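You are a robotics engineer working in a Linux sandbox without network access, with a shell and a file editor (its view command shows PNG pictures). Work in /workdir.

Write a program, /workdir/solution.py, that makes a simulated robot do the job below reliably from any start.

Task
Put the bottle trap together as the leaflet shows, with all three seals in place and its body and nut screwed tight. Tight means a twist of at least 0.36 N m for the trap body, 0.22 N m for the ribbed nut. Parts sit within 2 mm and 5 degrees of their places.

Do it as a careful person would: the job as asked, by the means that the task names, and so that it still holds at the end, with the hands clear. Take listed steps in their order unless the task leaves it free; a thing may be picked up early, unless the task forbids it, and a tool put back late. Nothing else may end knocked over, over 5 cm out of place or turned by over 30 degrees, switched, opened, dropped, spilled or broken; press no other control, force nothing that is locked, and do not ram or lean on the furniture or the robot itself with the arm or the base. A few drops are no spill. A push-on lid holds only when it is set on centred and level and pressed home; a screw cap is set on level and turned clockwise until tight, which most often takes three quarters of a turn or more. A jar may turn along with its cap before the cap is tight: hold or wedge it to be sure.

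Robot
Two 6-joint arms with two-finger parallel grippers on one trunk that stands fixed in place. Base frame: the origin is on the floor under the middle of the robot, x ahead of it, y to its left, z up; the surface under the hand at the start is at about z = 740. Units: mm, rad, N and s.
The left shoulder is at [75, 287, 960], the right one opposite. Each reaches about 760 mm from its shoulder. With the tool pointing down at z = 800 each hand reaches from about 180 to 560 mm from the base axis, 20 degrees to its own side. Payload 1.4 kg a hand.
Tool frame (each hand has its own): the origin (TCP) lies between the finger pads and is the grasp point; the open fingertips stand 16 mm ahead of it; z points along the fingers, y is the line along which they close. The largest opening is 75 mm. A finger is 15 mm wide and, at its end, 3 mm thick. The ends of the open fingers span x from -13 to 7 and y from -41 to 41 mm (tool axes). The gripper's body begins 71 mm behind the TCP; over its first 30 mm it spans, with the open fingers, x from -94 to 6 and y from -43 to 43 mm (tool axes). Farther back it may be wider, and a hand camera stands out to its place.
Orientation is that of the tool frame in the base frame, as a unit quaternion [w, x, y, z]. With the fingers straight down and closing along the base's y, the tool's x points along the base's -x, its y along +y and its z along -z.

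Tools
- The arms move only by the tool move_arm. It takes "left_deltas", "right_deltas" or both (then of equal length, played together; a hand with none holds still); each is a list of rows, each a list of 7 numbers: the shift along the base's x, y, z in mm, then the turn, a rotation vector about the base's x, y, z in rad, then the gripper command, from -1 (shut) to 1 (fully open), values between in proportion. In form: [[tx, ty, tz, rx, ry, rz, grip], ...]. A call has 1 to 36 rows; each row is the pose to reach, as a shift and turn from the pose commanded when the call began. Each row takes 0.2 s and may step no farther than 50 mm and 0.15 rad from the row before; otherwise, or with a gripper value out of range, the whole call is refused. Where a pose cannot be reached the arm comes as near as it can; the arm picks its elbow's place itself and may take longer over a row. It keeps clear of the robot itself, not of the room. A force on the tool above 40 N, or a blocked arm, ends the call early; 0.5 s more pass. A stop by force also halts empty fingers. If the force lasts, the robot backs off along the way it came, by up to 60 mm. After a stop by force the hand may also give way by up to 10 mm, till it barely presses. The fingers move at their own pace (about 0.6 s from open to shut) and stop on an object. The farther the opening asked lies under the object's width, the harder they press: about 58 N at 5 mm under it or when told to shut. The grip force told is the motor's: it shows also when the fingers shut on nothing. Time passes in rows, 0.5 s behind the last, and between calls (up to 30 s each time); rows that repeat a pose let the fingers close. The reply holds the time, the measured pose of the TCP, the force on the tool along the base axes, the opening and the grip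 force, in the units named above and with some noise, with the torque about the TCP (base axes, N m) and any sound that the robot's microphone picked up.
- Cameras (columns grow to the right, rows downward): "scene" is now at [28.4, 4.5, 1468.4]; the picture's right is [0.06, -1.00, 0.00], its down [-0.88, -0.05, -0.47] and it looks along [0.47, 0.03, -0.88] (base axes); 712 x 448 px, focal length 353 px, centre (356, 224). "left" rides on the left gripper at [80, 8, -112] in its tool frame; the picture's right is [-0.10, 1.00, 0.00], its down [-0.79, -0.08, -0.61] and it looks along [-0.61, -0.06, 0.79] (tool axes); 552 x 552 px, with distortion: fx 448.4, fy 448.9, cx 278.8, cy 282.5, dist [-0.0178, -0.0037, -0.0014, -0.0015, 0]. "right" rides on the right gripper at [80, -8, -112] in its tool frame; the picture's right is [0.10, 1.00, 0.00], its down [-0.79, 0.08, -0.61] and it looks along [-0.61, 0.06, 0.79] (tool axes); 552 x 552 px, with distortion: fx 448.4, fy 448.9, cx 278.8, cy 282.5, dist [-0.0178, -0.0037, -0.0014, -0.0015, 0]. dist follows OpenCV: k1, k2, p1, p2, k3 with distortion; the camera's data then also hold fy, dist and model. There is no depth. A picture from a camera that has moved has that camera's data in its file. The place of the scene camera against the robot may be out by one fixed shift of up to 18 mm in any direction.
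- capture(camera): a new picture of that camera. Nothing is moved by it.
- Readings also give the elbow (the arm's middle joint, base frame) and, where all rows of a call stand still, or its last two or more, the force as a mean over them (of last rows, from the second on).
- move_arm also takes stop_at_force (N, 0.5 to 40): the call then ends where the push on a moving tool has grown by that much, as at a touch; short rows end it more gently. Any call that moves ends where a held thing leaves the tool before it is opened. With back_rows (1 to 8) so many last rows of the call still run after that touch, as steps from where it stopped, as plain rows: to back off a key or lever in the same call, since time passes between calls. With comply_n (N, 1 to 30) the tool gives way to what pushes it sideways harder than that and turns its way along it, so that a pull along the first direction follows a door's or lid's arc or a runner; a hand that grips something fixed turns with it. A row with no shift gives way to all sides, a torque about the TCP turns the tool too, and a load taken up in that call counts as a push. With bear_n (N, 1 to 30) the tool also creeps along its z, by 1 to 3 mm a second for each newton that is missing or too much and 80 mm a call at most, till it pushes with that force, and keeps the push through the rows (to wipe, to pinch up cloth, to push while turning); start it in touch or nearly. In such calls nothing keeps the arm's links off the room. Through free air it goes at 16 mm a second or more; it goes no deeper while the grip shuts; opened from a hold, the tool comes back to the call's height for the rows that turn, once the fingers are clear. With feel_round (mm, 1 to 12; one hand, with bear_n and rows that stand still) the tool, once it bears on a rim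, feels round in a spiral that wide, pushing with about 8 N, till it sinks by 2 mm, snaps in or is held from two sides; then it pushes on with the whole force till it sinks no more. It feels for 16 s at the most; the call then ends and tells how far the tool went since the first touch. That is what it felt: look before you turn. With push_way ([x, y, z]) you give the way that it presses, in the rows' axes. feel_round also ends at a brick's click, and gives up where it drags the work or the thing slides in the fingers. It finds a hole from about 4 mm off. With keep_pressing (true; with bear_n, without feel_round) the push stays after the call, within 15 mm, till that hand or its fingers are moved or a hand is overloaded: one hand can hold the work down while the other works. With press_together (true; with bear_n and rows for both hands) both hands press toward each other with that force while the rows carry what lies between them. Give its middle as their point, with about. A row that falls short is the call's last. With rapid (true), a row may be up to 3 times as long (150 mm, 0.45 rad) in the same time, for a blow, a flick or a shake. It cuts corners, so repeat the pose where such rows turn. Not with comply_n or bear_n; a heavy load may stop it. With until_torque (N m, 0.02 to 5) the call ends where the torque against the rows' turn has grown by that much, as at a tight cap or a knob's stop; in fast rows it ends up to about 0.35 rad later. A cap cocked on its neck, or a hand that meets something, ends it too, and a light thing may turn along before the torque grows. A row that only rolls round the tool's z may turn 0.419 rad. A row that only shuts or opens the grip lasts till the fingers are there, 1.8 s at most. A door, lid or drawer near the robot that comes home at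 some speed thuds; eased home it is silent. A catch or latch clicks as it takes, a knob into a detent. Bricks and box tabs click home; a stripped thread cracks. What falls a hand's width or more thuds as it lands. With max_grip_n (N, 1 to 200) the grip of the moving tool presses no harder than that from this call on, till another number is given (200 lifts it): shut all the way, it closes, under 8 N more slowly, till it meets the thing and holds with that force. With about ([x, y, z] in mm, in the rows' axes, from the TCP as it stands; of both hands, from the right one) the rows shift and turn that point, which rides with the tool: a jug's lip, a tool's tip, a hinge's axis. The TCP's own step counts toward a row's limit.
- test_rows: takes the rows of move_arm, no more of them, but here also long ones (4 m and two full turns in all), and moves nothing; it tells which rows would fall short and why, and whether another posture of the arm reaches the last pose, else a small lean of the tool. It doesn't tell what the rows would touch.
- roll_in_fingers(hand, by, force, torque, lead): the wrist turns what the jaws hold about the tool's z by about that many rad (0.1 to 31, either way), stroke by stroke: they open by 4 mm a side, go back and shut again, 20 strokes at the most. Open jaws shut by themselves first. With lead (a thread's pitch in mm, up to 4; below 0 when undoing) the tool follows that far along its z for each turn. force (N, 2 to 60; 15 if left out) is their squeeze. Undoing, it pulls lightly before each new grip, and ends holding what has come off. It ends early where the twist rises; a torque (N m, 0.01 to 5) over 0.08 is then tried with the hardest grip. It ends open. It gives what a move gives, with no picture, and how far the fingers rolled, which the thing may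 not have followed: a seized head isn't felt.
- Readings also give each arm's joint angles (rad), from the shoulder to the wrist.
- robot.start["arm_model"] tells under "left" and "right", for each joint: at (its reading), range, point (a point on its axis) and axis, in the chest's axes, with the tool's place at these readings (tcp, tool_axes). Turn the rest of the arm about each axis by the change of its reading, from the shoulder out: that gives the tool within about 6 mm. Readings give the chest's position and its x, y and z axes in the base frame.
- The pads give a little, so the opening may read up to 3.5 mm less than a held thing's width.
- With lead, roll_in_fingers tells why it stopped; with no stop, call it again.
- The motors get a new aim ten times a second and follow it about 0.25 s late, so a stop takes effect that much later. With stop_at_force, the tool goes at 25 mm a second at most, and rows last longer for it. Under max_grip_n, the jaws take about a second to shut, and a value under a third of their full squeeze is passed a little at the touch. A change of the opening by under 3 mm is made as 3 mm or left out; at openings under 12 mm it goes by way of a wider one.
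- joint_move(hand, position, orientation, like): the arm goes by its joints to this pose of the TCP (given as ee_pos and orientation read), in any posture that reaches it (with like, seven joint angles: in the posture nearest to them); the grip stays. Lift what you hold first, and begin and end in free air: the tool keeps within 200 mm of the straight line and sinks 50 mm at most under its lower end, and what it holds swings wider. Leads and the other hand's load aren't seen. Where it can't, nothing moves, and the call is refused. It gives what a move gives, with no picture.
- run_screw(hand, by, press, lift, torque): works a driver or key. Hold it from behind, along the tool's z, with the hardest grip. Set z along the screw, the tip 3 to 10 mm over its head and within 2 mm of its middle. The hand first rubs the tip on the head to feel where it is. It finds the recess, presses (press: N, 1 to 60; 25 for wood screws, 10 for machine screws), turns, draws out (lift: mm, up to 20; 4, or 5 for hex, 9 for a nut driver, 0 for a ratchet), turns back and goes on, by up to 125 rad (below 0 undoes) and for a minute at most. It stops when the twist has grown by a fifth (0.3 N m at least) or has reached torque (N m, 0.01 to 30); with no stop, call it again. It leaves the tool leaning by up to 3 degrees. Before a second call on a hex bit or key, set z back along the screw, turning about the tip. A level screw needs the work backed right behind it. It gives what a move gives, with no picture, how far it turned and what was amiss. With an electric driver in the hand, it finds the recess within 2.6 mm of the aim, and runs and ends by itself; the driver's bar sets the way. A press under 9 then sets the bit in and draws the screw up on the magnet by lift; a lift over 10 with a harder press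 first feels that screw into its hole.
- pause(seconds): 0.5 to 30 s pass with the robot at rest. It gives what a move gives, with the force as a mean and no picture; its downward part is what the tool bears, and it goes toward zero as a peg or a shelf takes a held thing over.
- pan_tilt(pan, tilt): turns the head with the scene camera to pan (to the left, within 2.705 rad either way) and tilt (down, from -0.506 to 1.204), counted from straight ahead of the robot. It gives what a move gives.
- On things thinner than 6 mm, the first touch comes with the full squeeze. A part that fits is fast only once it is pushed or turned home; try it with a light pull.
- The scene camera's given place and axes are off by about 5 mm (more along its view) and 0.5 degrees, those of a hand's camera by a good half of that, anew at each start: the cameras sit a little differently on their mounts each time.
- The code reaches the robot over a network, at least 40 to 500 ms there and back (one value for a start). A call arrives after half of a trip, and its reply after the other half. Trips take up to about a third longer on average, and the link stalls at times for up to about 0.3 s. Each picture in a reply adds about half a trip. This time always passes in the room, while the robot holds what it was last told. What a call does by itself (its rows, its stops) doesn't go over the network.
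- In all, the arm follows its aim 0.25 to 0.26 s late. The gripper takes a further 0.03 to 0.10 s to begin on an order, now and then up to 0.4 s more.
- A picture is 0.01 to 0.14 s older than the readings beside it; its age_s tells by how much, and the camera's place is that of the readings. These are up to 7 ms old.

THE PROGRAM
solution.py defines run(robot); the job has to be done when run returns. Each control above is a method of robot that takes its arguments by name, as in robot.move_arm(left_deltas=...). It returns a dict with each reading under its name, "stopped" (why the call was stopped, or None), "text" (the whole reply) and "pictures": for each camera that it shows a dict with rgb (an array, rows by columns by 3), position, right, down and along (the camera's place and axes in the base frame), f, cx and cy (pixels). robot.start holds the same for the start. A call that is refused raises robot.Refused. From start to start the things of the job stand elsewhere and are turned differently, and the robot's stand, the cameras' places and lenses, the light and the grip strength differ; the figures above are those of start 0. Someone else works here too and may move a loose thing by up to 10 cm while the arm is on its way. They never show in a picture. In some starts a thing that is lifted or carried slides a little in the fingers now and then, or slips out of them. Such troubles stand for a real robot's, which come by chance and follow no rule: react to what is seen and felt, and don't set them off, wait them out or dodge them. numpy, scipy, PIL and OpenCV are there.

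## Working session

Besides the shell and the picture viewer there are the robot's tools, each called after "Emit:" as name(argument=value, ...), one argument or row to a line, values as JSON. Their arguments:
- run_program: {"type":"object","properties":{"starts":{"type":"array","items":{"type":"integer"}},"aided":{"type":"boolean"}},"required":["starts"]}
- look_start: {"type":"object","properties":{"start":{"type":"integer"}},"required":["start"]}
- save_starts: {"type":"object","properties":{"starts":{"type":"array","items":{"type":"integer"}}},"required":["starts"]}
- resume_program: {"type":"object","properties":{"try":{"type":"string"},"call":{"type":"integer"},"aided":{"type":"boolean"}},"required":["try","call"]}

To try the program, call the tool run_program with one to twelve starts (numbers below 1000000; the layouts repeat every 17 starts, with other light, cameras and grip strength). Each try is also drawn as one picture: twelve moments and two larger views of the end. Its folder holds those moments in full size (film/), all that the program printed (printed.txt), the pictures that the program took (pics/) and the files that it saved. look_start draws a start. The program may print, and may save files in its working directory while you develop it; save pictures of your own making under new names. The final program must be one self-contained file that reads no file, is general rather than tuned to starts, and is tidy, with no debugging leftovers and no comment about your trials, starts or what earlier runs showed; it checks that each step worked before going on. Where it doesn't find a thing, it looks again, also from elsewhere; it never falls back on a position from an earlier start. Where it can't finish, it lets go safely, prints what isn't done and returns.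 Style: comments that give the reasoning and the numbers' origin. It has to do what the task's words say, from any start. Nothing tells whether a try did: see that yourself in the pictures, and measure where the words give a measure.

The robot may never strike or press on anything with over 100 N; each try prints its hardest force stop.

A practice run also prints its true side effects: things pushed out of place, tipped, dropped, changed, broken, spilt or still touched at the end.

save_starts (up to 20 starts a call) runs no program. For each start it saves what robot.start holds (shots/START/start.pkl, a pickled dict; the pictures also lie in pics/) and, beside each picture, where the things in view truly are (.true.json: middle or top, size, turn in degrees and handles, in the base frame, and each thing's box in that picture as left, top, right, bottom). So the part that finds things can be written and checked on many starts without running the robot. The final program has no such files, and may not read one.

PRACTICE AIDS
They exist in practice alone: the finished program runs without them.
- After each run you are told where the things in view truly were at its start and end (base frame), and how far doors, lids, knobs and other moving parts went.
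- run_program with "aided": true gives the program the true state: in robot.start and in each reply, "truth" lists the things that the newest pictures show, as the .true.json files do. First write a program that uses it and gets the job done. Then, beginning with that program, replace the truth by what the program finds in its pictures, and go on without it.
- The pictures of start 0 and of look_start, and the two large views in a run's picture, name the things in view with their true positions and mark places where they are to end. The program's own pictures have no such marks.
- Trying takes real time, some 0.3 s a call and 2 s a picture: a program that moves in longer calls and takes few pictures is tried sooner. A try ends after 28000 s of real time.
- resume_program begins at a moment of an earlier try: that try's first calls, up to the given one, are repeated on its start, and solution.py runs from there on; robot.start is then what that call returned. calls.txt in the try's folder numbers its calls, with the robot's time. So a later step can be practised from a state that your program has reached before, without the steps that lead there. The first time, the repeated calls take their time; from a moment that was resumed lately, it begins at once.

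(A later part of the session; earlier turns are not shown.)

```bash
cd /workdir; cat src/g_find.py; cat src/d_arm.py
```

```text
# ---------------------------------------------------------------------------------------------------------------
# Finding things whose places are not known.

def level_spread(T, across, height, tilt, yaw):
    """A spread given in level axes at T's origin, as one in T's own axes."""
    R = np.kron(np.eye(2), T[:3, :3].T)
    return R @ spread_of((across, across, height), (tilt, tilt, yaw)) @ R.T


def sweep(picture, view, shape, start, offsets):
    """Slide a shape's edges from pose start over these level offsets. Returns the best score and its pose."""
    outline = Outline(picture, shape, view @ start, rough=True)
    few = slice(None, None, len(outline.pixels) // 70 + 1)
    if len(outline.pixels) < 12:
        return 0.0, start
    pixels = outline.pixels[few] + np.moveaxis(outline.flow[few, :, :3] @ (offsets @ start[:3, :3]).T, 2, 0)
    scores = balanced(picture.support(pixels, outline.inward[few], outline.paints[few]), outline.lengthwise[few])
    return float(scores.max()), pose(offsets[scores.argmax()]) @ start


def alike(A, B):
    return np.linalg.norm((A - B)[:3, 3]) < 15 and A[:3, 2] @ B[:3, 2] > 0.9


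def grid(half_x, half_y, step):
    xs, ys = (np.arange(-(half // step), half // step + 1) * step for half in (half_x, half_y))
    return np.array([(x, y, 0.0) for x in xs for y in ys])


TILE = grid(45, 45, 5)
OUTER = ("cup", "body", "nut", "pipe")
ONE_WAY = ("cone", "nut")  # the flat parts that have an upper side


def attitudes(part, fallen):
    """The ways in which a part may be laid out, and with fallen also those in which a fall may leave it."""
    quarter, half = turn(X * np.pi / 2), FLIP[:3, :3]
    standing = [np.eye(3)] + [R @ turn(X * 18 * DEG) for R in yaws(6)]  # also with one side on the board's edge
    lying = [R @ quarter for R in yaws(24)]
    propped = [R @ turn(Z * roll * DEG) for R in lying for roll in (-10, 190)]  # on the outlet, to either side
    usual, rare = {"body": (propped, yaws(18)),
                   "tube": (standing[:1] + lying, []), "pipe": (standing[:1] + lying, [half]),
                   "cup": (standing, lying + [half]), "nut": (standing, [half])}.get(part.name, (standing, []))
    return usual + rare * fallen


class Guess:
    """A pose at which a part may be, with how well and how much of it fitted in each picture; near ones count more."""

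    def __init__(self, part, T):
        self.part, self.pose, self.spread, self.fits = part, T, level_spread(T, 4, 6, 5, 5), [(0.0, 0.0, 0.01)]

    def score(self):
        likeness, share, weight = np.array(self.fits).T
        return float(np.average(likeness, weights=weight) * min(1, share.max() / 0.75))

    def sure(self):
        """Beyond what the leaflet's drawings and edges can feign, which takes more for a single picture."""
        return self.score() > (0.7 if len(self.fits) > 2 else 0.8)


class Finder(Rig):
    RAY = unit(np.array([0, -0.27, 1]))  # in a hand's picture, the direction that its fingers leave freest
    SIGHTS = np.array([pose(rotation=around @ turn(Y * (180 - slant) * DEG) @ roll)
                       for around in yaws(18) for slant in (12, 25, 38, 50, 62, 74) for roll in yaws(12)])
    vain_searches = 0

    def viewpoints(self, hand, target, distances, wish, stances=()):
        """A few sets of joint angles from which the hand's camera sees the target, from near and from about one of
        the directions wished. They keep clear of the other arm in these stances."""
        found, missing = [], [part for part in self.parts.values() if not part.known]
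        for distance in distances:
            cameras = pose(target) @ self.SIGHTS @ pose(-distance * Z, swing(self.RAY, Z))
            q = hand.solve(cameras @ inv(hand.eye.local))
            leeway = hand.kin.leeway(q)
            q, eyes, leeway = q[leeway > 0.03], cameras[leeway > 0.03, :3, 3], leeway[leeway > 0.03]
            room = self.clearance(hand, q, cargo=self.cargo(hand))
            sight = target + np.linspace(55 / distance, 0.6, 8)[:, None, None] * (eyes - target)
            clear = self.distance(sight, missing)
            for stance in stances:
                room = np.minimum(room, self.apart(hand, q, stance) - 10)
                clear = np.minimum(clear, self.gaps_to_other(hand, sight, 0, stance))
            score = ((unit(eyes - target) @ unit(np.atleast_2d(wish)).T).max(axis=1) - distance / 300
                     + np.minimum(leeway, 0.2) + np.minimum(room, 40) / 200 + np.minimum(clear.min(axis=0), 25) / 50
                     - 0.04 * np.linalg.norm(q - hand.q, axis=1))
            found += zip(score[room > 20], q[room > 20])
        return [q for _, q in sorted(found, key=lambda option: -option[0])[:20:5]]

    def overview(self, pan=0.0):
        """A picture from the head, with the arms out of the way."""
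        self.park(*self.hands)
        self.take_reply(self.robot.pan_tilt(pan=pan, tilt=1.1))
        return self.picture("scene")

    def adopt(self, picture, thing, starts, spread):
        """Take the best fit from these poses, with a loose prior, as the thing's place."""
        fits = []
        for T in starts:
            thing.reset(GROUND, T, spread)
            fits.append((self.fit(picture, thing)[0], T))
        fit, T = max(fits, key=lambda found: found[0].quality)
        self.log("adopt", thing.name, [round(f.quality, 2) for f, _ in fits])
        if fit.quality > 0.4:
            thing.reset(GROUND, T, spread)
            self.world.observe(thing, picture.eye, fit.pose, fit.info, fit.pull, spread_of(1, 0.3))
            thing.found = True

    def find_board(self, picture):
        """The board is the large brown patch. The rails tell which way round it lies."""
        camera = picture.eye.pose()
        tint = np.log((picture.rgb[..., 0] + 8) / (picture.rgb[..., 2] + 8))
        brown = cv2.morphologyEx(np.uint8(tint - np.median(tint) > 0.3), cv2.MORPH_OPEN, np.ones((3, 3)))
        v, u = np.nonzero(brown)
        rays = np.c_[(np.c_[u, v] - picture.centre) / picture.f, np.ones(len(u))] @ camera[:3, :3].T
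        points = camera[:3, 3] + rays * (BOARD_TOP - camera[2, 3]) / rays[:, 2:]
        labels = cv2.connectedComponents(brown)[1][v, u]
        near = np.hypot(points[:, 0] - 400, points[:, 1]) < 350  # where both arms can work
        if near.sum() > 1000:
            patch = np.float32(points[labels == np.bincount(labels[near]).argmax(), :2])
            middle, (width, height), degrees = cv2.minAreaRect(patch)
            starts = [pose((*middle, BOARD_TOP), turn(Z * (degrees + 90 * (width < height) + flip) * DEG))
                      for flip in (0, 180)]
            self.adopt(picture, self.board, starts, spread_of((14, 14, 0.1), (0.03, 0.03, 1.5)))

    def find_leaflet(self, picture):
        """It stands behind the board, about facing it."""
        view = inv(picture.eye.pose())
        starts = [self.board.pose() @ pose((x, y, TABLE - BOARD_TOP), turn(Z * yaw * DEG))
                  for x in range(-120, 121, 60) for y in (190, 250, 310) for yaw in range(-18, 19, 2)]
        tries = [sweep(picture, view, LEAFLET, start, grid(30, 30, 5)) for start in starts]
        best = max(tries, key=lambda found: found[0])[1]
        self.adopt(picture, self.leaflet, [best], spread_of((8, 8, 0.5), (0.5, 0.1, 1.5)))

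    def learn_arm(self, hand):
        """While an arm's errors are unknown, its camera is some 25 mm off and a bare edge can be matched wrongly.
        So it first looks at all its half of the board, till two pictures fit as only true matches do."""
        target, good = self.board.pose()[:3, 3] + 170 * hand.side * Y, 0
        for lean in (-0.3 * X, 0.6 * hand.side * Y, -0.6 * hand.side * Y, 0.3 * X):
            if good < 2 and self.travel(hand, self.viewpoints(hand, target, (400, 450), Z + lean)):
                good += bool(self.measure(self.picture(hand.name), self.board, 0.55))
                self.log("learn", hand.name, good)

    def begin(self):
        """Find the board and the leaflet from the head, and the arms' errors from the board."""
        self.calibrate_mounts()
        for pan in (0.0, 0.3, -0.3):
            picture = self.overview(pan)
            if not self.board.known:
                self.find_board(picture)
            if self.board.known and not self.leaflet.known:
                self.find_leaflet(picture)
            if self.leaflet.known:
                break
        else:
            raise Stuck("the board and its leaflet were not found")
        for hand in self.hands:
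            self.learn_arm(hand)

    def snapshot(self, target, distance, wish):
        """A picture of a place from an empty hand, with its view in the board's axes; None if none can get there."""
        for hand in sorted(self.hands, key=lambda hand: -hand.side * target[1]):
            if not hand.load and self.travel(hand, self.viewpoints(hand, target, (distance, distance + 50), wish)):
                picture = self.picture(hand.name)
                self.measure(picture, self.board, 0.3)
                picture.view = inv(picture.eye.pose()) @ self.board.pose()
                return picture

    def sightings(self, picture, part, fallen, tiles):
        """The few poses at which the part's edges best fit a picture, sought tile by tile."""
        turns = attitudes(part, fallen)
        view, skin = picture.view @ inv(self.board.pose()), self.skin(self.family(part), part)
        corners = picture.project(moved(view, tiles[:, None] + grid(30, 30, 30) + 15 * Z))
        found = [sweep(picture.coarse(), view, part.figure, pose(tile - (skin @ R[2]).min() * Z, R), TILE)
                 for tile in tiles[picture.shows(corners).any(axis=1)] for R in turns]
        chosen, most = [], 3 + len(turns) // 20  # the more ways it can lie, the more chance fits there are
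        for score, T in sorted(found, key=lambda hit: -hit[0]):
            if (len(chosen) < most and score > 0.12 and not any(alike(T, other) for other in chosen)
                    and self.vacant(part, T)):
                chosen.append(T)
        # The two ends of a lying part look much the same from afar, and so do the two sides of a flat one.
        return chosen + [T @ FLIP for T in chosen[:1] if abs(T[2, 2]) < 0.5 or fallen and part.name in ONE_WAY]

    def vacant(self, part, T):
        """Whether the part could be at this pose, for all that is known to be there; depth is good to some 10 mm."""
        skin = moved(T, part.shape.skin)
        return (min(skin[:, 2].min() - TABLE, LEAFLET.distance(moved(inv(self.leaflet.pose()), skin)).min()) > -12
                and self.distance(T[None, :3, 3], self.parts.values())[0] > -3
                and not any(other.known and np.linalg.norm((other.pose() - T)[:3, 3]) < 30
                            for other in self.parts.values()))

    def test(self, guess, picture, fresh):
        """Fit a guess to one more picture."""
        view = picture.view @ inv(self.board.pose())
        shape, T, blockers = guess.part.figure, view @ guess.pose, self.blockers(view, guess.part)
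        spread = guess.spread + spread_of(1.0, 1.0)
        if fresh:
            fit = match(picture, shape, T, spread, blockers)
        else:
            fit = Fit(picture, shape, T, T, spread, blockers, (8, 4))
        if fit.share > 0.3:
            guess.fits.append((fit.likeness, fit.share, fit.share * (300 / np.linalg.norm(T[:3, 3])) ** 2))
            if fit.quality > 0.35:
                guess.pose, guess.spread = inv(view) @ fit.pose, np.linalg.inv(np.linalg.inv(guess.spread) + fit.info)

    def put_on_map(self, part, T):
        """The part was seen at pose T. A level one stands on the table or the board, a seal also on rails."""
        root, spread = part.root(), level_spread(T, 3, 4, 4, 4)
        foot = T[2, 3] + (self.skin(self.family(part), part) @ T[2, :3]).min()
        floors = [TABLE, BOARD_TOP] + [BOARD_TOP + 9] * (part.shape.paint != "plain")
        floor = min(floors, key=lambda height: abs(height - foot))
        if T[2, 2] > np.cos(6 * DEG) and abs(floor - foot) < 4:
            T = pose(T[:3, 3] + (floor - foot) * Z, swing(T[:3, 2], Z) @ T[:3, :3])
            spread = level_spread(T, 3, 2, 1.5, 3)
        offset = inv(root.pose()) @ part.pose()
        root.reset(self.board, inv(self.board.pose()) @ T @ inv(offset), adjoint(offset) @ spread @ adjoint(offset).T)
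        root.hang(GROUND, 0)
        root.found = True
        for member in self.family(part):
            member.misses = 0

    def survey(self, parts, cells, wish, fallen):
        """Look at these places until the parts are found. A true fit scores 0.45 to 0.9 and a chance one mostly under
        0.4, so the best fit of all is inspected from near by and then taken, which rules out its rivals there."""
        pictures, guesses, inspected = [], [], []
        tiles = grid(540, 360, 90)
        tiles[box_distance(tiles[:, :2], -BOARD.HALF, BOARD.HALF) > 0, 2] = TABLE - BOARD_TOP
        tiles, cells = moved(self.board.pose(), tiles), cells[self.distance(cells, self.parts.values()) > 5]
        tiles = tiles[np.abs(tiles[:, None] - cells)[..., :2].max(axis=2).min(axis=1) < 45]
        while not all(part.known for part in parts):
            guesses = [guess for guess in guesses if not guess.part.known and self.vacant(guess.part, guess.pose)]
            best = max(guesses, key=Guess.score, default=None)
            if best and best.score() > (0.47 if len(cells) else 0.35):
                target, distance = best.pose[:3, 3], 260
                if best.sure() or any(np.linalg.norm(target - place) < 30 for place in inspected):
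                    self.log("found", best.part.name, best.score(), (inv(self.board.pose()) @ best.pose)[:3, 3], best.pose[:3, 2] * 10, [(round(g.score(), 2), g.part.name) for g in guesses[:4] if g is not best])
                    self.put_on_map(best.part, best.pose)
                    continue
                # From the side, where its length shows, and from another way than before.
                side = unit(np.cross(Z, best.pose[:3, 2] + 0.2 * Y))
                way = Z + 0.7 * side * np.sign(side @ ([370, 0, 0] - target))
                inspected.append(target)
            elif len(cells):
                crowd = np.sum(np.linalg.norm(cells[:, None] - cells, axis=2) < 110, axis=1)
                target, distance, way = cells[crowd.argmax()], 370, wish
            else:
                return
            cells = cells[np.linalg.norm(cells - target, axis=1) > 45]
            picture = self.snapshot(target, distance, way)
            self.log("snapshot", moved(inv(self.board.pose()), target), distance, len(cells), picture and picture.camera)
            if picture:
                around = moved(picture.view @ inv(self.board.pose()), cells[:, None] + grid(25, 25, 25))
                cells = cells[picture.shows(picture.project(around)).mean(axis=1) < 0.85]
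                guesses = self.revise(guesses, [picture] + pictures, parts, fallen, tiles)
                pictures = [picture] + pictures[:5]

    def revise(self, guesses, pictures, parts, fallen, tiles):
        """The best guesses, once the first of these pictures has been taken into account."""
        new = [Guess(part, T) for part in parts if not part.known
               for T in self.sightings(pictures[0], part, fallen, tiles)]
        for guess in guesses + new:
            self.test(guess, pictures[0], True)
        for guess in new:
            for picture in pictures[1:]:
                if guess.score() > 0.3:
                    self.test(guess, picture, False)
        pictures[0].maps, pictures[0].small = {}, None
        kept = []
        for guess in sorted(guesses + new, key=Guess.score, reverse=True):
            if guess.score() > 0.3 and self.vacant(guess.part, guess.pose) and not any(
                    guess.part is old.part and alike(guess.pose, old.pose) for old in kept):
                kept.append(guess)
        return kept[:12]

    def find(self, parts, near=None):
        """Find parts round the place where they were lost, else on all the board and beside it, from two sides."""
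        for part in parts:  # with the outer parts that are built together with it
            members = [part] + [other for other in self.family(part) if other is not part and other.name in OUTER]
            part.figure = joined([member.shape for member in members], [member.pose() for member in members])
        whole = moved(self.board.pose(), grid(360, 200, 40) + 15 * Z)
        if near is not None:
            self.survey(parts, np.r_[near[:2], BOARD_TOP + 15] + grid(120, 120, 40), Z - 0.3 * X, True)
        self.survey(parts, whole, Z - 0.3 * X, near is not None)
        self.survey(parts, whole, Z + 0.3 * X, True)
        if near is not None:  # it may have rolled a long way
            cells = moved(self.board.pose(), grid(520, 320, 40) + 15 * Z)
            beyond = np.linalg.norm(cells[:, None] - whole, axis=2).min(axis=1) > 1
            self.survey(parts, cells[beyond & (cells[:, 0] < 680)], Z, True)  # the arms reach no farther ahead
        if not all(part.known for part in parts):
            self.vain_searches += 1
            raise Stuck("not found: " + ", ".join(part.name for part in parts if not part.known))
# ---------------------------------------------------------------------------------------------------------------
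# The arms' kinematics.

DOWN = np.diag([-1.0, 1.0, -1.0])  # fingers straight down, closing along the base's y
JOINTS = [0, 1, 3, 4, 5, 6]        # the readings list seven joints; the third does not exist


class Kinematics:
    """A turret, three parallel pitch joints, and two wrist joints whose axes meet in a hub."""
    SQUARE = np.array([0, 0, 1, 1, 1, 0]) * np.pi / 2  # here all axes lie along the base's and the tool is DOWN

    def __init__(self, model, chest):
        self.range = np.array(model["range"])[JOINTS]
        self.at, self.points = np.array(model["at"])[JOINTS], np.array(model["point"])[JOINTS] + chest
        self.axes, self.tool = unit(np.array(model["axis"])[JOINTS]), pose(np.add(model["tcp"], chest))
        tool, points, axes = self.forward(self.SQUARE)
        # Keep the model in its square posture, without the rounding errors that would spoil the inverse.
        self.at, self.points, self.axes, self.tool = self.SQUARE, points, axes.round(), pose(tool[:3, 3], DOWN)
        self.points[:, 1] = self.tool[1, 3] = points[:, 1].mean()
        self.points[5, 2] = points[4, 2]
        self.signs = self.axes.sum(axis=1)

    def forward(self, q):
        """Tool poses, joint points and joint axes for joint angles (..., 6)."""
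        change = (np.asarray(q) - self.at)[..., None, None]
        cross = np.cross(np.eye(3), self.axes[:, None])
        turns = np.eye(3) + np.sin(change) * cross + (1 - np.cos(change)) * (cross @ cross)
        links = np.zeros(turns.shape[:-2] + (4, 4))
        links[..., :3, :3], links[..., 3, 3] = turns, 1
        links[..., :3, 3] = self.points - (turns @ self.points[..., None])[..., 0]
        for k in range(1, 6):
            links[..., k, :, :] = links[..., k - 1, :, :] @ links[..., k, :, :]
        points = (links[..., :3, :3] @ self.points[..., None])[..., 0] + links[..., :3, 3]
        return links[..., 5, :, :] @ self.tool, points, (links[..., :3, :3] @ self.axes[..., None])[..., 0]

    def inverse(self, T):
        """Joint angles (elbow up) for tool poses (..., 4, 4); out of reach, the elbow is beyond its range."""
        turret, shoulder, elbow, wrist, _, hub = self.points
        R = T[..., :3, :3] @ DOWN
        out = T[..., :3, 3] + R @ (hub - self.tool[:3, 3]) - turret
        yaw = np.arctan2(out[..., 1], out[..., 0])
        c, s = np.cos(yaw)[..., None], np.sin(yaw)[..., None]
        ahead, aside = c * R[..., 0, :] + s * R[..., 1, :], c * R[..., 1, :] - s * R[..., 0, :]
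        pitch = np.arctan2(ahead[..., 2], R[..., 2, 2])
        lean, roll = -np.arcsin(np.clip(aside[..., 2], -1, 1)), np.arctan2(aside[..., 0], aside[..., 1])
        # In the arm's plane a vector is the complex number z + ix, and a pitch turns it by that angle.
        upper, fore, neck, start = (v[2] + 1j * v[0] for v in (elbow - shoulder, wrist - elbow, wrist - hub,
                                                               shoulder - turret))
        span = out[..., 2] + 1j * np.hypot(out[..., 0], out[..., 1]) + neck * np.exp(1j * pitch) - start
        bend = np.arccos(np.clip((abs(span) ** 2 - abs(upper) ** 2 - abs(fore) ** 2) / (2 * abs(upper * fore)), -1, 1))
        second = bend - np.angle(fore / upper)
        first = np.angle(span / (upper + fore * np.exp(1j * second)))
        q = self.SQUARE + self.signs * np.stack([yaw, first, second, pitch - first - second, lean, roll], axis=-1)
        q[..., 2] = np.where(bend > 0, q[..., 2], -1)
        return q

    def leeway(self, q, caution=1.0):
        """How far the joints are from their ends, a stretched elbow and an aligned wrist; negative beyond them."""
        low, high = self.range.T + caution * np.array([[0, 0, 0.45, 0, 0.35, 0], [0, 0, 0, 0, -0.35, 0]])
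        return np.minimum(q - low, high - q).min(axis=-1)

    def jacobian(self, q):
        """The tool's shift and turn (base axes) per turn of each joint."""
        tool, points, axes = self.forward(q)
        return np.concatenate([np.cross(axes, tool[..., None, :3, 3] - points), axes], axis=-1).swapaxes(-1, -2)

    def weight(self, q):
        """Roughly the torque (N m) of the arm's weight on each joint: 15 N at the elbow, 10 at wrist and hand."""
        tool, points, axes = self.forward(q)
        masses = [(points[..., 2, :], [0, 15, 0, 0, 0, 0]), (points[..., 3, :], [0, 10, 10, 0, 0, 0]),
                  (points[..., 5, :] + 60 * tool[..., :3, 2], [0, 10, 10, 10, 10, 0])]
        return sum(np.sum(np.cross(at[..., None, :] - points, -Z) * axes, axis=-1) * load for at, load in masses) / 1000


def gripper_balls(opening):
    """Balls (x, y, z, radius) in tool axes that fill the fingers, the gripper's body and the camera."""
    rows = [(14.5, 1.5, (-5.5, 0, 5.5)), (7, 2.2, (-11, -3, 5)), (-3, 3, (-20, -8, 4)), (-13, 4, (-27, -12, 3)),
            (-25, 6, (-34, -16, 1)), (-38, 9, (-42, -22, -2)), (-54, 14, (-35, -7)), (-58, 10, (-84, -60))]
    fingers = [(x, side * (opening / 2 + r), z, r) for side in (1, -1) for z, r, xs in rows for x in xs]
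    body = [(x, y, -82, 22) for x in (-72, -44, -16) for y in (-28, 0, 28)] + [(-44, 0, z, 33) for z in (-110, -140)]
    camera = [(x, 0, -125, 14) for x in (5, 30, 55)] + [(86, 0, -120, 27)]
    return np.array(fingers + body + camera, float)
```

```bash
cd /workdir; cat src/e_world.py; cat dev/x36.py; cat dev/mk.sh; cat dev/x21.py | head -80; cat dev/x35.py
```

```text
# ---------------------------------------------------------------------------------------------------------------
# Where everything truly is. The arms' readings are off by degrees, so one Kalman filter learns the errors of the
# joints and of the cameras' mounts together with the places of the things, from every picture that is taken.

class Filter:
    SIZE = 160

    def __init__(self):
        self.cov, self.used, self.members = np.zeros((self.SIZE, self.SIZE)), 0, []

    def enrol(self, member, spread):
        slot = slice(self.used, self.used + len(spread))
        self.used, self.cov[slot, slot] = slot.stop, spread
        self.members.append(member)
        return slot

    def relative(self, frame, reference):
        """The frame's pose in the reference's axes, and its nudge per error of the state."""
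        T = inv(reference.pose()) @ frame.pose()
        return T, frame.rate() - adjoint(inv(T)) @ reference.rate()

    def expect(self, frame, reference):
        T, rate = self.relative(frame, reference)
        return T, rate @ self.cov @ rate.T

    def observe(self, frame, reference, seen, info, pull=0, floor=0):
        """Take in that the frame is at pose seen in the reference's axes, with this information matrix."""
        T, rate = self.relative(frame, reference)
        shared = self.cov @ rate.T
        gain = shared @ np.linalg.inv(np.eye(6) + info @ (rate @ shared + floor))
        change = gain @ (info @ gap(T, seen) + pull)
        self.cov -= gain @ info @ shared.T
        self.cov = (self.cov + self.cov.T) / 2
        for member in self.members:
            member.correct(change[member.slot])


class Ground:
    """The base frame."""

    def pose(self):
        return np.eye(4)

    def rate(self):
        return np.zeros((6, Filter.SIZE))


GROUND = Ground()


class Frame:
    """A pose in a parent's axes, whose error is part of the filter's state."""

    def __init__(self, world, parent, local, spread):
        self.world, self.parent, self.local = world, parent, local
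        self.slot = world.enrol(self, spread)

    def pose(self):
        return self.parent.pose() @ self.local

    def rate(self):
        rate = adjoint(inv(self.local)) @ self.parent.rate()
        rate[:, self.slot] += np.eye(6)
        return rate

    def correct(self, change):
        self.local = self.local @ nudge(change)

    def doubt(self, spread):
        self.world.cov[self.slot, self.slot] += spread

    def reset(self, parent, local, spread):
        """Forget what was known."""
        self.parent, self.local = parent, local
        self.world.cov[self.slot] = self.world.cov[:, self.slot] = 0
        self.doubt(spread)

    def hang(self, parent, spread):
        """From now on it moves with another parent; it may have shifted by spread in the change."""
        change = np.eye(Filter.SIZE)
        self.local, change[self.slot] = self.world.relative(self, parent)
        self.parent, self.world.cov = parent, change @ self.world.cov @ change.T
        self.doubt(spread)


class Thing(Frame):
    def __init__(self, world, name, shape):
        super().__init__(world, GROUND, np.eye(4), np.zeros((6, 6)))
        self.name, self.shape = name, shape
        self.figure = shape                  # what to look for when it is lost
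        self.found = self.standing = False   # standing: it has been set upright on the board and left there
        self.misses, self.lost_at = 0, None  # pictures in a row that should have shown it; where it was last

    def root(self):
        """The thing that this one is built on."""
        return self.parent.root() if isinstance(self.parent, Thing) else self

    def top(self):
        """The middle of a standing part's upper end."""
        return self.pose()[:3, 3] + self.shape.half * Z

    @property
    def known(self):
        return self.root().found


class Hand:
    """An arm as the frame of its tool: true joint angle = reading + offset + drift + play + sag."""
    # Sizes in degrees, from fits to pictures of the board: fixed offsets, errors that change slowly with the
    # posture, backlash, and sag per N m.
    OFFSET, DRIFT = (1.0, 1.0, 1.0, 2.0, 2.5, 3.5), (0.1, 0.1, 0.1, 0.2, 0.2, 0.2)
    PLAY, SAG = (0.05, 0.04, 0.05, 0.1, 0.1, 0.1), (0, 0.1, 0.15, 0.7, 0.7, 0)
    STIFFNESS = np.array([80.0, 80, 80, 10, 10, 10])  # of the motors' control, N m per rad, measured by pressing
    FRICTION = np.array([0.03, 0.28, 0.15, 0.1, 0.08, 0.1]) * DEG  # how far a joint trails its aim, from step tests

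    def __init__(self, world, name, start):
        self.world, self.name, self.side = world, name, 1 if name == "left" else -1
        self.kin = Kinematics(start["arm_model"][name], np.array(start["chest position"]))
        self.shoulder = pose(self.kin.points[1])
        self.base = Frame(world, GROUND, self.shoulder, spread_of(6, 1.0))
        self.errors = np.zeros(24)
        self.sigmas = np.r_[self.OFFSET, self.DRIFT, self.PLAY, self.SAG] * DEG
        self.slot = world.enrol(self, np.diag(self.sigmas ** 2))
        self.q = self.angles(start)
        self.aim, self.grip = self.q, 1.0  # as last commanded
        self.load, self.width = None, 0.0  # the part in its fingers, and their opening when they took it
        self.way = np.zeros(6)             # which way each joint last turned
        self.read(start)
        # The camera's given place is off by about 2.5 mm and 0.3 degrees, as the task says.
        self.eye = Frame(world, self, inv(self.kin.forward(self.q)[0]) @ camera_pose(start["pictures"][name]),
                         spread_of(2.7, 0.25))

    def angles(self, reply):
        """The joint angles behind the tool's pose, which is read more finely than they are."""
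        w, x, y, z = reply[self.name + "_orientation"]
        return self.kin.inverse(pose(reply[self.name + "_ee_pos"], Rotation.from_quat([x, y, z, w]).as_matrix()))

    def read(self, reply):
        q = self.angles(reply)
        # A move lets part of the drift and the play be forgotten, over some 0.5 rad and 1 degree.
        way = np.maximum(np.abs(q - self.q) - 0.1 * DEG, 0)
        keep = np.ones(Filter.SIZE)
        keep[self.slot][6:18] = np.exp(-np.r_[np.full(6, np.linalg.norm(way) / 0.5), way / DEG])
        self.world.cov *= np.outer(keep, keep)
        self.world.cov[self.slot, self.slot] += np.diag(self.sigmas ** 2 * (1 - keep[self.slot] ** 2))
        self.errors *= keep[self.slot]
        self.q, self.opening = q, reply[self.name + "_grip_width"]
        self.force = np.array(reply.get(self.name + "_mean force", reply[self.name + "_ft_force"]))
        self.moment = np.array(reply[self.name + "_moment"])
        self.tool = None

    def holds(self):
        return self.opening > self.width / 2

    def correct(self, change):
        self.errors, self.tool = self.errors + change, None

    def bias(self, q):
        return self.errors[:18].reshape(3, 6).sum(axis=0) + self.errors[18:] * self.kin.weight(q)

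    def pose(self):
        if self.tool is None:
            self.tool = self.poses(self.q)
        return self.tool

    def poses(self, q):
        """The tool's true poses at these readings."""
        return self.base.pose() @ inv(self.shoulder) @ self.kin.forward(q + self.bias(q))[0]

    def solve(self, T):
        """The readings at which the tool truly has these poses."""
        q = self.kin.inverse(self.shoulder @ inv(self.base.pose()) @ T)
        return q - self.bias(q)

    def rate(self):
        q = self.q + self.bias(self.q)
        rate = adjoint(inv(self.pose()) @ self.base.pose()) @ self.base.rate()
        joints = np.kron(np.eye(2), self.kin.forward(q)[0][:3, :3].T) @ self.kin.jacobian(q)
        rate[:, self.slot] += np.hstack([joints] * 3 + [joints * self.kin.weight(q)])
        return rate

    def balls(self, q, opening, cargo=np.zeros((0, 3))):
        """Centres (..., n, 3) and radii of balls that fill the gripper, the links and what the hand carries."""
        tool, points, _ = self.kin.forward(q + self.bias(q))
        own = np.vstack([np.c_[cargo, np.zeros(len(cargo))], gripper_balls(opening)])
        elbow, wrist, motor, hub = (points[..., k, None, :] for k in (2, 3, 4, 5))
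        share = np.linspace(0, 1, 6)[:, None]
        centres = [own[:, :3] @ tool[..., :3, :3].swapaxes(-1, -2) + tool[..., None, :3, 3], hub, motor,
                   wrist + share * (elbow - wrist)]
        radii = np.r_[own[:, 3], 38, 42, 48, 45, 45, 48, 55, 60]
        return moved(self.base.pose() @ inv(self.shoulder), np.concatenate(centres, axis=-2)), radii

    def hulls(self):
        """Sets of points whose hulls cover the arm as it stands."""
        centres, radii = self.balls(self.q, self.opening)
        centres, radii = np.vstack([centres, self.shoulder[:3, 3]]), np.r_[radii, 50]
        cube = unit(np.array(np.meshgrid(*[(-1, 0, 1)] * 3), float).reshape(3, -1).T)
        chains = [(-15, -14, -9), (-13, -11), (-10,), (-9, -8, -7), (-7, -2), (-2, -1)]
        return ([moved(self.pose(), points) for points in Fingers(self.opening).corners()],
                [np.vstack([centres[k] + radii[k] * cube for k in chain]) for chain in chains])


def camera_pose(data):
    return pose(data["position"], Rotation.from_matrix(np.c_[data["right"], data["down"], data["along"]]).as_matrix())


def part(rig):
    rig.attempt(rig.advance); rig.attempt(rig.advance)
    for name in ('cone','nut'):
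        p=rig.parts[name]
        # flip it by pretending that it is upside down
        p.local=p.local@FLIP; keep=p.shape; p.shape=joined([keep,keep],[np.eye(4),FLIP]); p.shape.lathes=p.shape.lathes[1:]
        G=GRASPS[name]; GRASPS[name]=[G[0].__class__(G[1].tip+14-{'cone':3,'nut':6}[name],G[0].width,G[0].force,G[0].wall),G[0].__class__(G[0].tip*-1-14,G[0].width,G[0].force,G[0].wall)]
        ok=rig.attempt(lambda:(rig.turn_over(p),rig.put_down()))
        p.shape=keep; GRASPS[name]=G
        say(rig,'FLIPPED',name,ok); tru(rig,name)
        rig.lose(p); rig.attempt(rig.advance)
        say(rig,'UPSIDE',rig.upside_down(p))
        for _ in range(3):
            if rig.upside_down(p) and p.known: rig.attempt(lambda:(rig.turn_over(p),rig.put_down()))
        tru(rig,name)
        rig.lose(p); rig.attempt(rig.advance)
        say(rig,'UPSIDE',rig.upside_down(p))
def run(robot):
    guarded(part,fresh(Dev,robot,400))
#!/bin/bash
# build solution.py from the sources plus an experiment
cd /workdir; cat src/*.py dev/devlib.py "$@" > solution.py; python -c "import ast;ast.parse(open('solution.py').read())"
def report(rig):
    tr=rig.robot.truth
    if 'cup' not in tr: return
    say(rig,'TRUTH',*['%s %s t%s @%d;'%(n,[int(v) for v in t['centre']],t['tilt'],t['n']) for n,t in tr.items() if n!='board' and t['n']>=rig.robot.n-4])
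class Dev(Fitter):
    most=9
    def attempt(self,action):
        ok=super().attempt(action); report(self); checkpoint(self)
        self.troubles=getattr(self,'troubles',0)+(not ok)
        if self.troubles>self.most or self.vain_searches>1: raise SystemExit('too many troubles')
        return ok
def job(rig):
    rig.work(); print('undone',rig.undone())
    import resource; say(rig,'END',rig.undone(),'MEM',resource.getrusage(0).ru_maxrss/1e3,'CPU',time.process_time())
def guarded(f,*a,**k):
    try: f(*a,**k)
    except BaseException:
        LOG(traceback.format_exc()); print(traceback.format_exc()[-500:])
CASES=[('046_start130',139,lambda r:'body' in r.tight),('046_start132',285,lambda r:'nut' in r.tight),('046_start133',264,lambda r:'cone' not in r.undone())]
def part(rig,done):
    rig.shaken=True
    while not done(rig): rig.attempt(rig.advance)
    say(rig,'DONE')
def run(robot):
    def off(c):
        st=pickle.load(open('/workdir/runs/%s/cp%03d.pkl'%c[:2],'rb'))[0]
        return sum(np.abs(st[h]['q']-np.array(robot.start[h+'_joint angles'])[JOINTS]).sum() for h in('left','right'))
    c=min(CASES,key=off)
    guarded(part,restore(Dev,robot,c[0],c[1]),c[2])
```

```bash
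cd /workdir; cat src/c_vision.py; cat src/a_head.py | head -50
```

```text
# ---------------------------------------------------------------------------------------------------------------
# Fitting a shape's edges to a picture.

class Picture:
    """A picture without lens distortion, with the layers in which each paint stands out."""
    BINS = 8  # edge directions per half turn

    def __init__(self, data):
        self.f, self.centre = data["f"], np.array([data["cx"], data["cy"]]) - 0.5
        rgb = data["rgb"].astype(np.float32)
        if "dist" in data:
            given = np.array([[self.f, 0, self.centre[0]], [0, data["fy"], self.centre[1]], [0, 0, 1]])
            ideal = np.array([[self.f, 0, self.centre[0]], [0, self.f, self.centre[1]], [0, 0, 1]])
            maps = cv2.initUndistortRectifyMap(given, np.array(data["dist"]), None, ideal, rgb.shape[1::-1],
                                               cv2.CV_32FC1)
            rgb = cv2.remap(rgb, *maps, cv2.INTER_CUBIC, borderMode=cv2.BORDER_REPLICATE)
        self.rgb = np.maximum(cv2.GaussianBlur(rgb, (0, 0), 0.7), 0)
        self.size = np.array(rgb.shape[1::-1])
        self.free = np.zeros(rgb.shape[:2], np.uint8)
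        self.free[6:-6, 6:-6] = 1
        self.slopes, self.maps, self.small = {}, {}, None

    def coarse(self):
        """A copy at half size, in which edges are found from farther off."""
        if self.small is None:
            self.small = copy.copy(self)
            self.small.f, self.small.centre, self.small.size = self.f / 2, self.centre / 2 - 0.25, self.size // 2
            self.small.rgb = cv2.resize(self.rgb, tuple(self.small.size), interpolation=cv2.INTER_AREA)
            self.small.free, self.small.slopes, self.small.maps = self.free[::2, ::2], {}, {}
        return self.small

    def project(self, points):
        return self.f * points[..., :2] / np.maximum(points[..., 2:], 1.0) + self.centre

    def cover(self, points, margin):
        """Leave out what the hull of these points (camera axes) hides, and a margin in pixels round it."""
        points = points[points[:, 2] > 5]
        if len(points) > 2:
            hull = cv2.convexHull(np.clip(self.project(points), -9000, 9000).round().astype(np.int32))
            cv2.fillConvexPoly(self.free, hull, 0)
            cv2.polylines(self.free, [hull], True, 0, 2 * margin)

    def shows(self, pixels):
        u, v = np.moveaxis(np.clip(pixels.round(), 0, self.size - 1).astype(int), -1, 0)
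        return self.free[v, u] > 0

    def colours(self, pixels):
        u, v = np.clip(pixels, 0, self.size - 1).astype(int).T
        return self.rgb[v, u]

    def slope(self, paint):
        """The gradient that points into a thing of this paint, relative to the brightness there, and the size
        at which it counts half: three times the picture's grain, and no less than a step of about 4 %."""
        if paint not in self.slopes:
            r, g, b = np.moveaxis(self.rgb, -1, 0)
            grey = (r + 2 * g + b) / 4
            level = cv2.GaussianBlur(grey, (0, 0), 2.0) + 25
            layers = {"plain": [grey, r - b], "black": [-r], "light": [g], "red": [r - 1.5 * g], "blue": [b - r],
                      "wood": [np.log((r + 8) / (b + 8)) * 100]}[paint]
            slopes = [np.dstack([cv2.Sobel(layer, cv2.CV_32F, 1 - k, k) / 8 for k in (0, 1)]) for layer in layers]
            slope = slopes[0]
            if len(slopes) > 1:  # add a change of colour to one of brightness, whichever way they point
                slope = slope + slopes[1] * np.sign(np.sum(slope * slopes[1], axis=2, keepdims=True)) * 0.7
            slope = slope / (100 if paint == "wood" else level[..., None])
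            least = {"plain": 0.012, "black": 0.04, "light": 0.025, "red": 0.04, "blue": 0.04, "wood": 0.05}[paint]
            self.slopes[paint] = slope, max(least, 3 * float(np.median(np.abs(slope[::5, ::5]))))
        return self.slopes[paint]

    def edge_map(self, paint):
        """Per direction, how clearly (in %) an edge runs within about 2 pixels, less what is usual round there."""
        if paint not in self.maps:
            slope, half = self.slope(paint)
            size = np.hypot(slope[..., 0], slope[..., 1])
            clear = size ** 2 / (size ** 2 + (1.5 * half) ** 2)
            layers = []
            for a in np.arange(self.BINS if paint == "plain" else 2 * self.BINS) * np.pi / self.BINS:
                facing = (slope @ np.float32([np.cos(a), np.sin(a)])) / (size + 1e-6)
                facing = np.abs(facing) if paint == "plain" else facing
                layer = clear * np.clip((facing - 0.88) / 0.09, 0, 1)
                layer = cv2.GaussianBlur(cv2.dilate(cv2.blur(layer, (2, 2)), np.ones((3, 3))), (0, 0), 1.2)
                layers.append(np.int8(100 * (layer - 0.6 * cv2.blur(layer, (21, 21))) * self.free))
            self.maps[paint] = np.array(layers)
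        return self.maps[paint]

    def support(self, pixels, inward, paints):
        """The edge map's value for each edge point; pixels may have further axes in front."""
        u, v = (np.clip(pixels[..., k] + 0.5, 0, self.size[k] - 1).astype(np.int32) for k in (0, 1))
        bins = np.round(np.arctan2(inward[:, 1], inward[:, 0]) * self.BINS / np.pi).astype(int)
        result = np.zeros(u.shape, np.float32)
        for paint in set(paints):
            mine, layers = paints == paint, self.edge_map(paint)
            result[..., mine] = layers[bins[mine] % len(layers), v[..., mine], u[..., mine]]
        return result / 100

    def peaks(self, pixels, inward, paints, reach):
        """Offsets along each normal at which an edge of the same direction crosses it, and how clear they are."""
        offsets = np.arange(-reach - 1, reach + 2, 1.0)
        along = inward[:, ::-1] * [1, -1]
        clear = np.zeros((len(pixels), len(offsets)))
        for paint in set(paints):
            mine = paints == paint
            slope, half = self.slope(paint)
            across = sideways = 0
            for shift in (-1.5, 0, 1.5):
                at = ((pixels + shift * along)[mine, None] + offsets[:, None] * inward[mine, None]).astype(np.float32)
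                found = cv2.remap(slope, at[..., 0], at[..., 1], cv2.INTER_LINEAR)
                normal = np.sum(found * inward[mine, None], axis=2)
                across = across + (np.abs(normal) if paint == "plain" else normal) / 3
                sideways = sideways + np.abs(np.sum(found * along[mine, None], axis=2)) / 3
            clear[mine] = np.where(across > 1.5 * sideways, across, 0) / half
        before, here, after = clear[:, :-2], clear[:, 1:-1], clear[:, 2:]
        fine = 0.5 * (before - after) / np.minimum(before - 2 * here + after, -1e-6)
        weight = np.where((here > before) & (here >= after), here ** 2 / (here ** 2 + 1), 0)
        best = np.argsort(-weight, axis=1)[:, :4]
        return (np.take_along_axis(offsets[1:-1] + np.clip(fine, -0.5, 0.5), best, axis=1),
                np.take_along_axis(weight, best, axis=1))


@functools.lru_cache(maxsize=600)
def edges_from(shape, direction, distance, focal_length):
    """Edges hardly change with the eye's place, so they are worked out once for each rounded one."""
    return shape.edges(unit(np.array(direction, float)) * distance, max(1.0, 4 * distance / focal_length))


class Outline:
    """A shape's visible edges in a picture at pose T (camera axes), and how they move when T is nudged."""

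    def __init__(self, picture, shape, T, blockers=(), rough=False):
        eye = inv(T)[:3, 3]
        distance = 400.0 if rough else 1.08 ** round(np.log(np.linalg.norm(eye)) / np.log(1.08))
        rows, paints = edges_from(shape, tuple(np.round(unit(eye) * (5 if rough else 30))), distance, round(picture.f))
        self.whole = len(rows)
        points = moved(T, rows[:, 0])
        keep = points[:, 2] > 30
        if not rough:
            keep &= picture.shows(picture.project(points))
        for other, place in blockers:
            nearest = np.linalg.norm(np.cross(unit(points), place[:3, 3]), axis=1)
            test = keep & (nearest < other.reach)
            if test.any():
                clear = points[test] - 0.7 * unit(points[test])
                keep[test] = ~other.cuts(moved(inv(place), clear), inv(place)[None, :3, 3])
        self.rows, self.paints, points = rows[keep], paints[keep], points[keep]
        self.pixels = picture.project(points)
        lens = np.zeros((len(points), 2, 3))
        lens[:, 0, 0] = lens[:, 1, 1] = 1
        lens[:, :, 2] = -points[:, :2] / points[:, 2:]
        lens = (lens * picture.f / points[:, 2:, None]) @ T[:3, :3]
        self.flow = np.concatenate([lens, np.cross(self.rows[:, :1], lens)], axis=2)
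        tangent, outward = (np.einsum("nij,nj->ni", lens, self.rows[:, k]) for k in (1, 2))
        self.inward = unit(tangent[:, ::-1] * [1, -1])
        self.inward[np.sum(self.inward * outward, axis=1) > 0] *= -1
        self.rate = np.einsum("ni,nij->nj", self.inward, self.flow)
        self.lengthwise = np.abs(self.rows[:, 1, 2]) > 0.5


def balanced(values, lengthwise):
    """The mean over a part's edge points, marked down if only its sides or only its rims fit, as straight lines do."""
    mean = values.mean(axis=-1)
    if min(lengthwise.mean(), 1 - lengthwise.mean()) < 0.1:
        return mean
    return 0.5 * mean + 0.5 * np.minimum(values[..., lengthwise].mean(axis=-1), values[..., ~lengthwise].mean(axis=-1))


class Fit:
    """A shape's pose in camera axes, fitted to the picture from a start, under a Gaussian prior."""
    PIXEL_NOISE = 0.8  # of one edge point; twice what is seen, because neighbours err alike

    def __init__(self, picture, shape, start, prior, spread, blockers=(), rounds=(6, 4, 3)):
        self.pose, self.quality, self.likeness, self.count, self.share = start, 0.0, 0.0, 0, 0.0
        self.info, self.pull, self.surprise = np.zeros((6, 6)), np.zeros(6), 0.0
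        self.points, self.borne_out = np.zeros((0, 3)), np.zeros(0)  # the shape's edge points, and how well each fits
        prior_info = np.linalg.inv(spread)
        for reach in rounds:
            outline = Outline(picture, shape, self.pose, blockers)
            self.count, self.share = len(outline.pixels), len(outline.pixels) / max(outline.whole, 1)
            if self.count < 12:
                self.quality = self.likeness = 0.0
                return
            offsets, clear = picture.peaks(outline.pixels, outline.inward, outline.paints, reach)
            home, d = gap(self.pose, prior), np.zeros(6)
            # Soft assignment of edges, with a tolerance that shrinks; 0.15 stands for "no edge here".
            for tolerance in np.geomspace(reach / 2, 0.8, 8):
                belief = clear * np.exp(-0.5 * ((offsets - (outline.rate @ d)[:, None]) / tolerance) ** 2)
                total = belief.sum(axis=1)
                target, weight = np.sum(belief * offsets, axis=1) / (total + 1e-9), total / (total + 0.15)
                weighted = outline.rate.T * weight / max(self.PIXEL_NOISE, tolerance) ** 2
                self.info = weighted @ outline.rate
                d = np.linalg.solve(self.info + prior_info, weighted @ target + prior_info @ home)
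            self.pull = weighted @ (target - outline.rate @ d)
            self.pose = self.pose @ nudge(d)
            self.points, self.borne_out = outline.rows[:, 0], belief.max(axis=1)
            self.quality = float(self.borne_out.mean())
        # Bare wood inside the outline speaks against it: there red is over twice blue, on the plastic it is not.
        red, _, blue = picture.colours(outline.pixels + 3 * outline.inward).T
        wood = np.mean((red > 2 * blue + 8) & (outline.paints == "plain"))
        self.likeness = float(balanced(self.borne_out, outline.lengthwise) * min(1, 1.25 - wood))
        home = gap(self.pose, prior)
        self.surprise = float(home @ prior_info @ home)


def match(picture, shape, prior, spread, blockers=()):
    """The best Fit within a prior. Where that leaves the edges several pixels of play, poses drawn from it are
    first tried against the edge maps, and the best ones bred, so that the fit starts at the right edges."""
    outline = Outline(picture, shape, prior, blockers)
    starts = [prior]
    if len(outline.pixels) >= 12:
        few = slice(None, None, len(outline.pixels) // 150 + 1)
        flow, root = outline.flow[few], np.linalg.cholesky(spread)
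        play = np.sqrt(np.mean(np.sum((flow @ root) ** 2, axis=(1, 2))))
        if play > 1.5:
            random = np.random.default_rng(0)
            draws = 1.3 * random.standard_normal((int(np.clip(12 * play ** 2, 400, 8000)), 6))
            for scatter in (6, 3, 1.5, 0):
                pixels = outline.pixels[few] + np.moveaxis(flow @ root @ draws.T, 2, 0)
                score = picture.support(pixels, outline.inward[few], outline.paints[few]).mean(axis=1)
                draws = draws[np.argsort(0.004 * np.sum(draws ** 2, axis=1) - score)[:40]]
                if scatter:
                    children = np.repeat(draws, 20, axis=0)
                    children += min(0.7, scatter / play) * random.standard_normal(children.shape)
                    draws = np.vstack([draws, children])
            chosen = [np.zeros(6)]
            for draw in draws:
                apart = [np.sqrt(np.mean((outline.rate @ root @ (draw - other)) ** 2)) for other in chosen]
                if min(apart) > 2 and len(chosen) < 4:
                    chosen.append(draw)
            starts = [prior @ nudge(root @ draw) for draw in chosen]
    fits = [Fit(picture, shape, start, prior, spread, blockers) for start in starts]
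    most = max(fit.count for fit in fits) + 1
    return max(fits, key=lambda fit: fit.quality * np.sqrt(fit.count / most) - 0.003 * fit.surprise)


"""Assemble the bottle trap."""
import collections
import copy
import functools
import itertools

import cv2
import numpy as np
from scipy.spatial.transform import Rotation

cv2.setNumThreads(1)  # the pictures are too small to gain from threads

# Units: mm, rad, N. A pose is a 4 x 4 matrix; a "nudge" is a shift and a rotation vector in its own axes.
X, Y, Z = np.eye(3)
DEG = np.pi / 180
TABLE = 740.0             # given by the task
BOARD_TOP = TABLE + 10.0  # the parts board is 10 mm thick


class Stuck(Exception):
    """A step cannot be done as planned."""


def turn(vector):
    return cv2.Rodrigues(np.asarray(vector, float))[0]


def turn_of(matrix):
    return cv2.Rodrigues(np.ascontiguousarray(matrix[:3, :3]))[0].ravel()


def pose(shift=(0, 0, 0), rotation=np.eye(3)):
    result = np.eye(4)
    result[:3, :3], result[:3, 3] = rotation, shift
    return result


def inv(T):
    return pose(-T[:3, :3].T @ T[:3, 3], T[:3, :3].T)


def nudge(d):
    return pose(d[:3], turn(d[3:]))


def gap(A, B):
    """The nudge that takes pose A to pose B."""
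    D = inv(A) @ B
    return np.r_[D[:3, 3], turn_of(D)]
```

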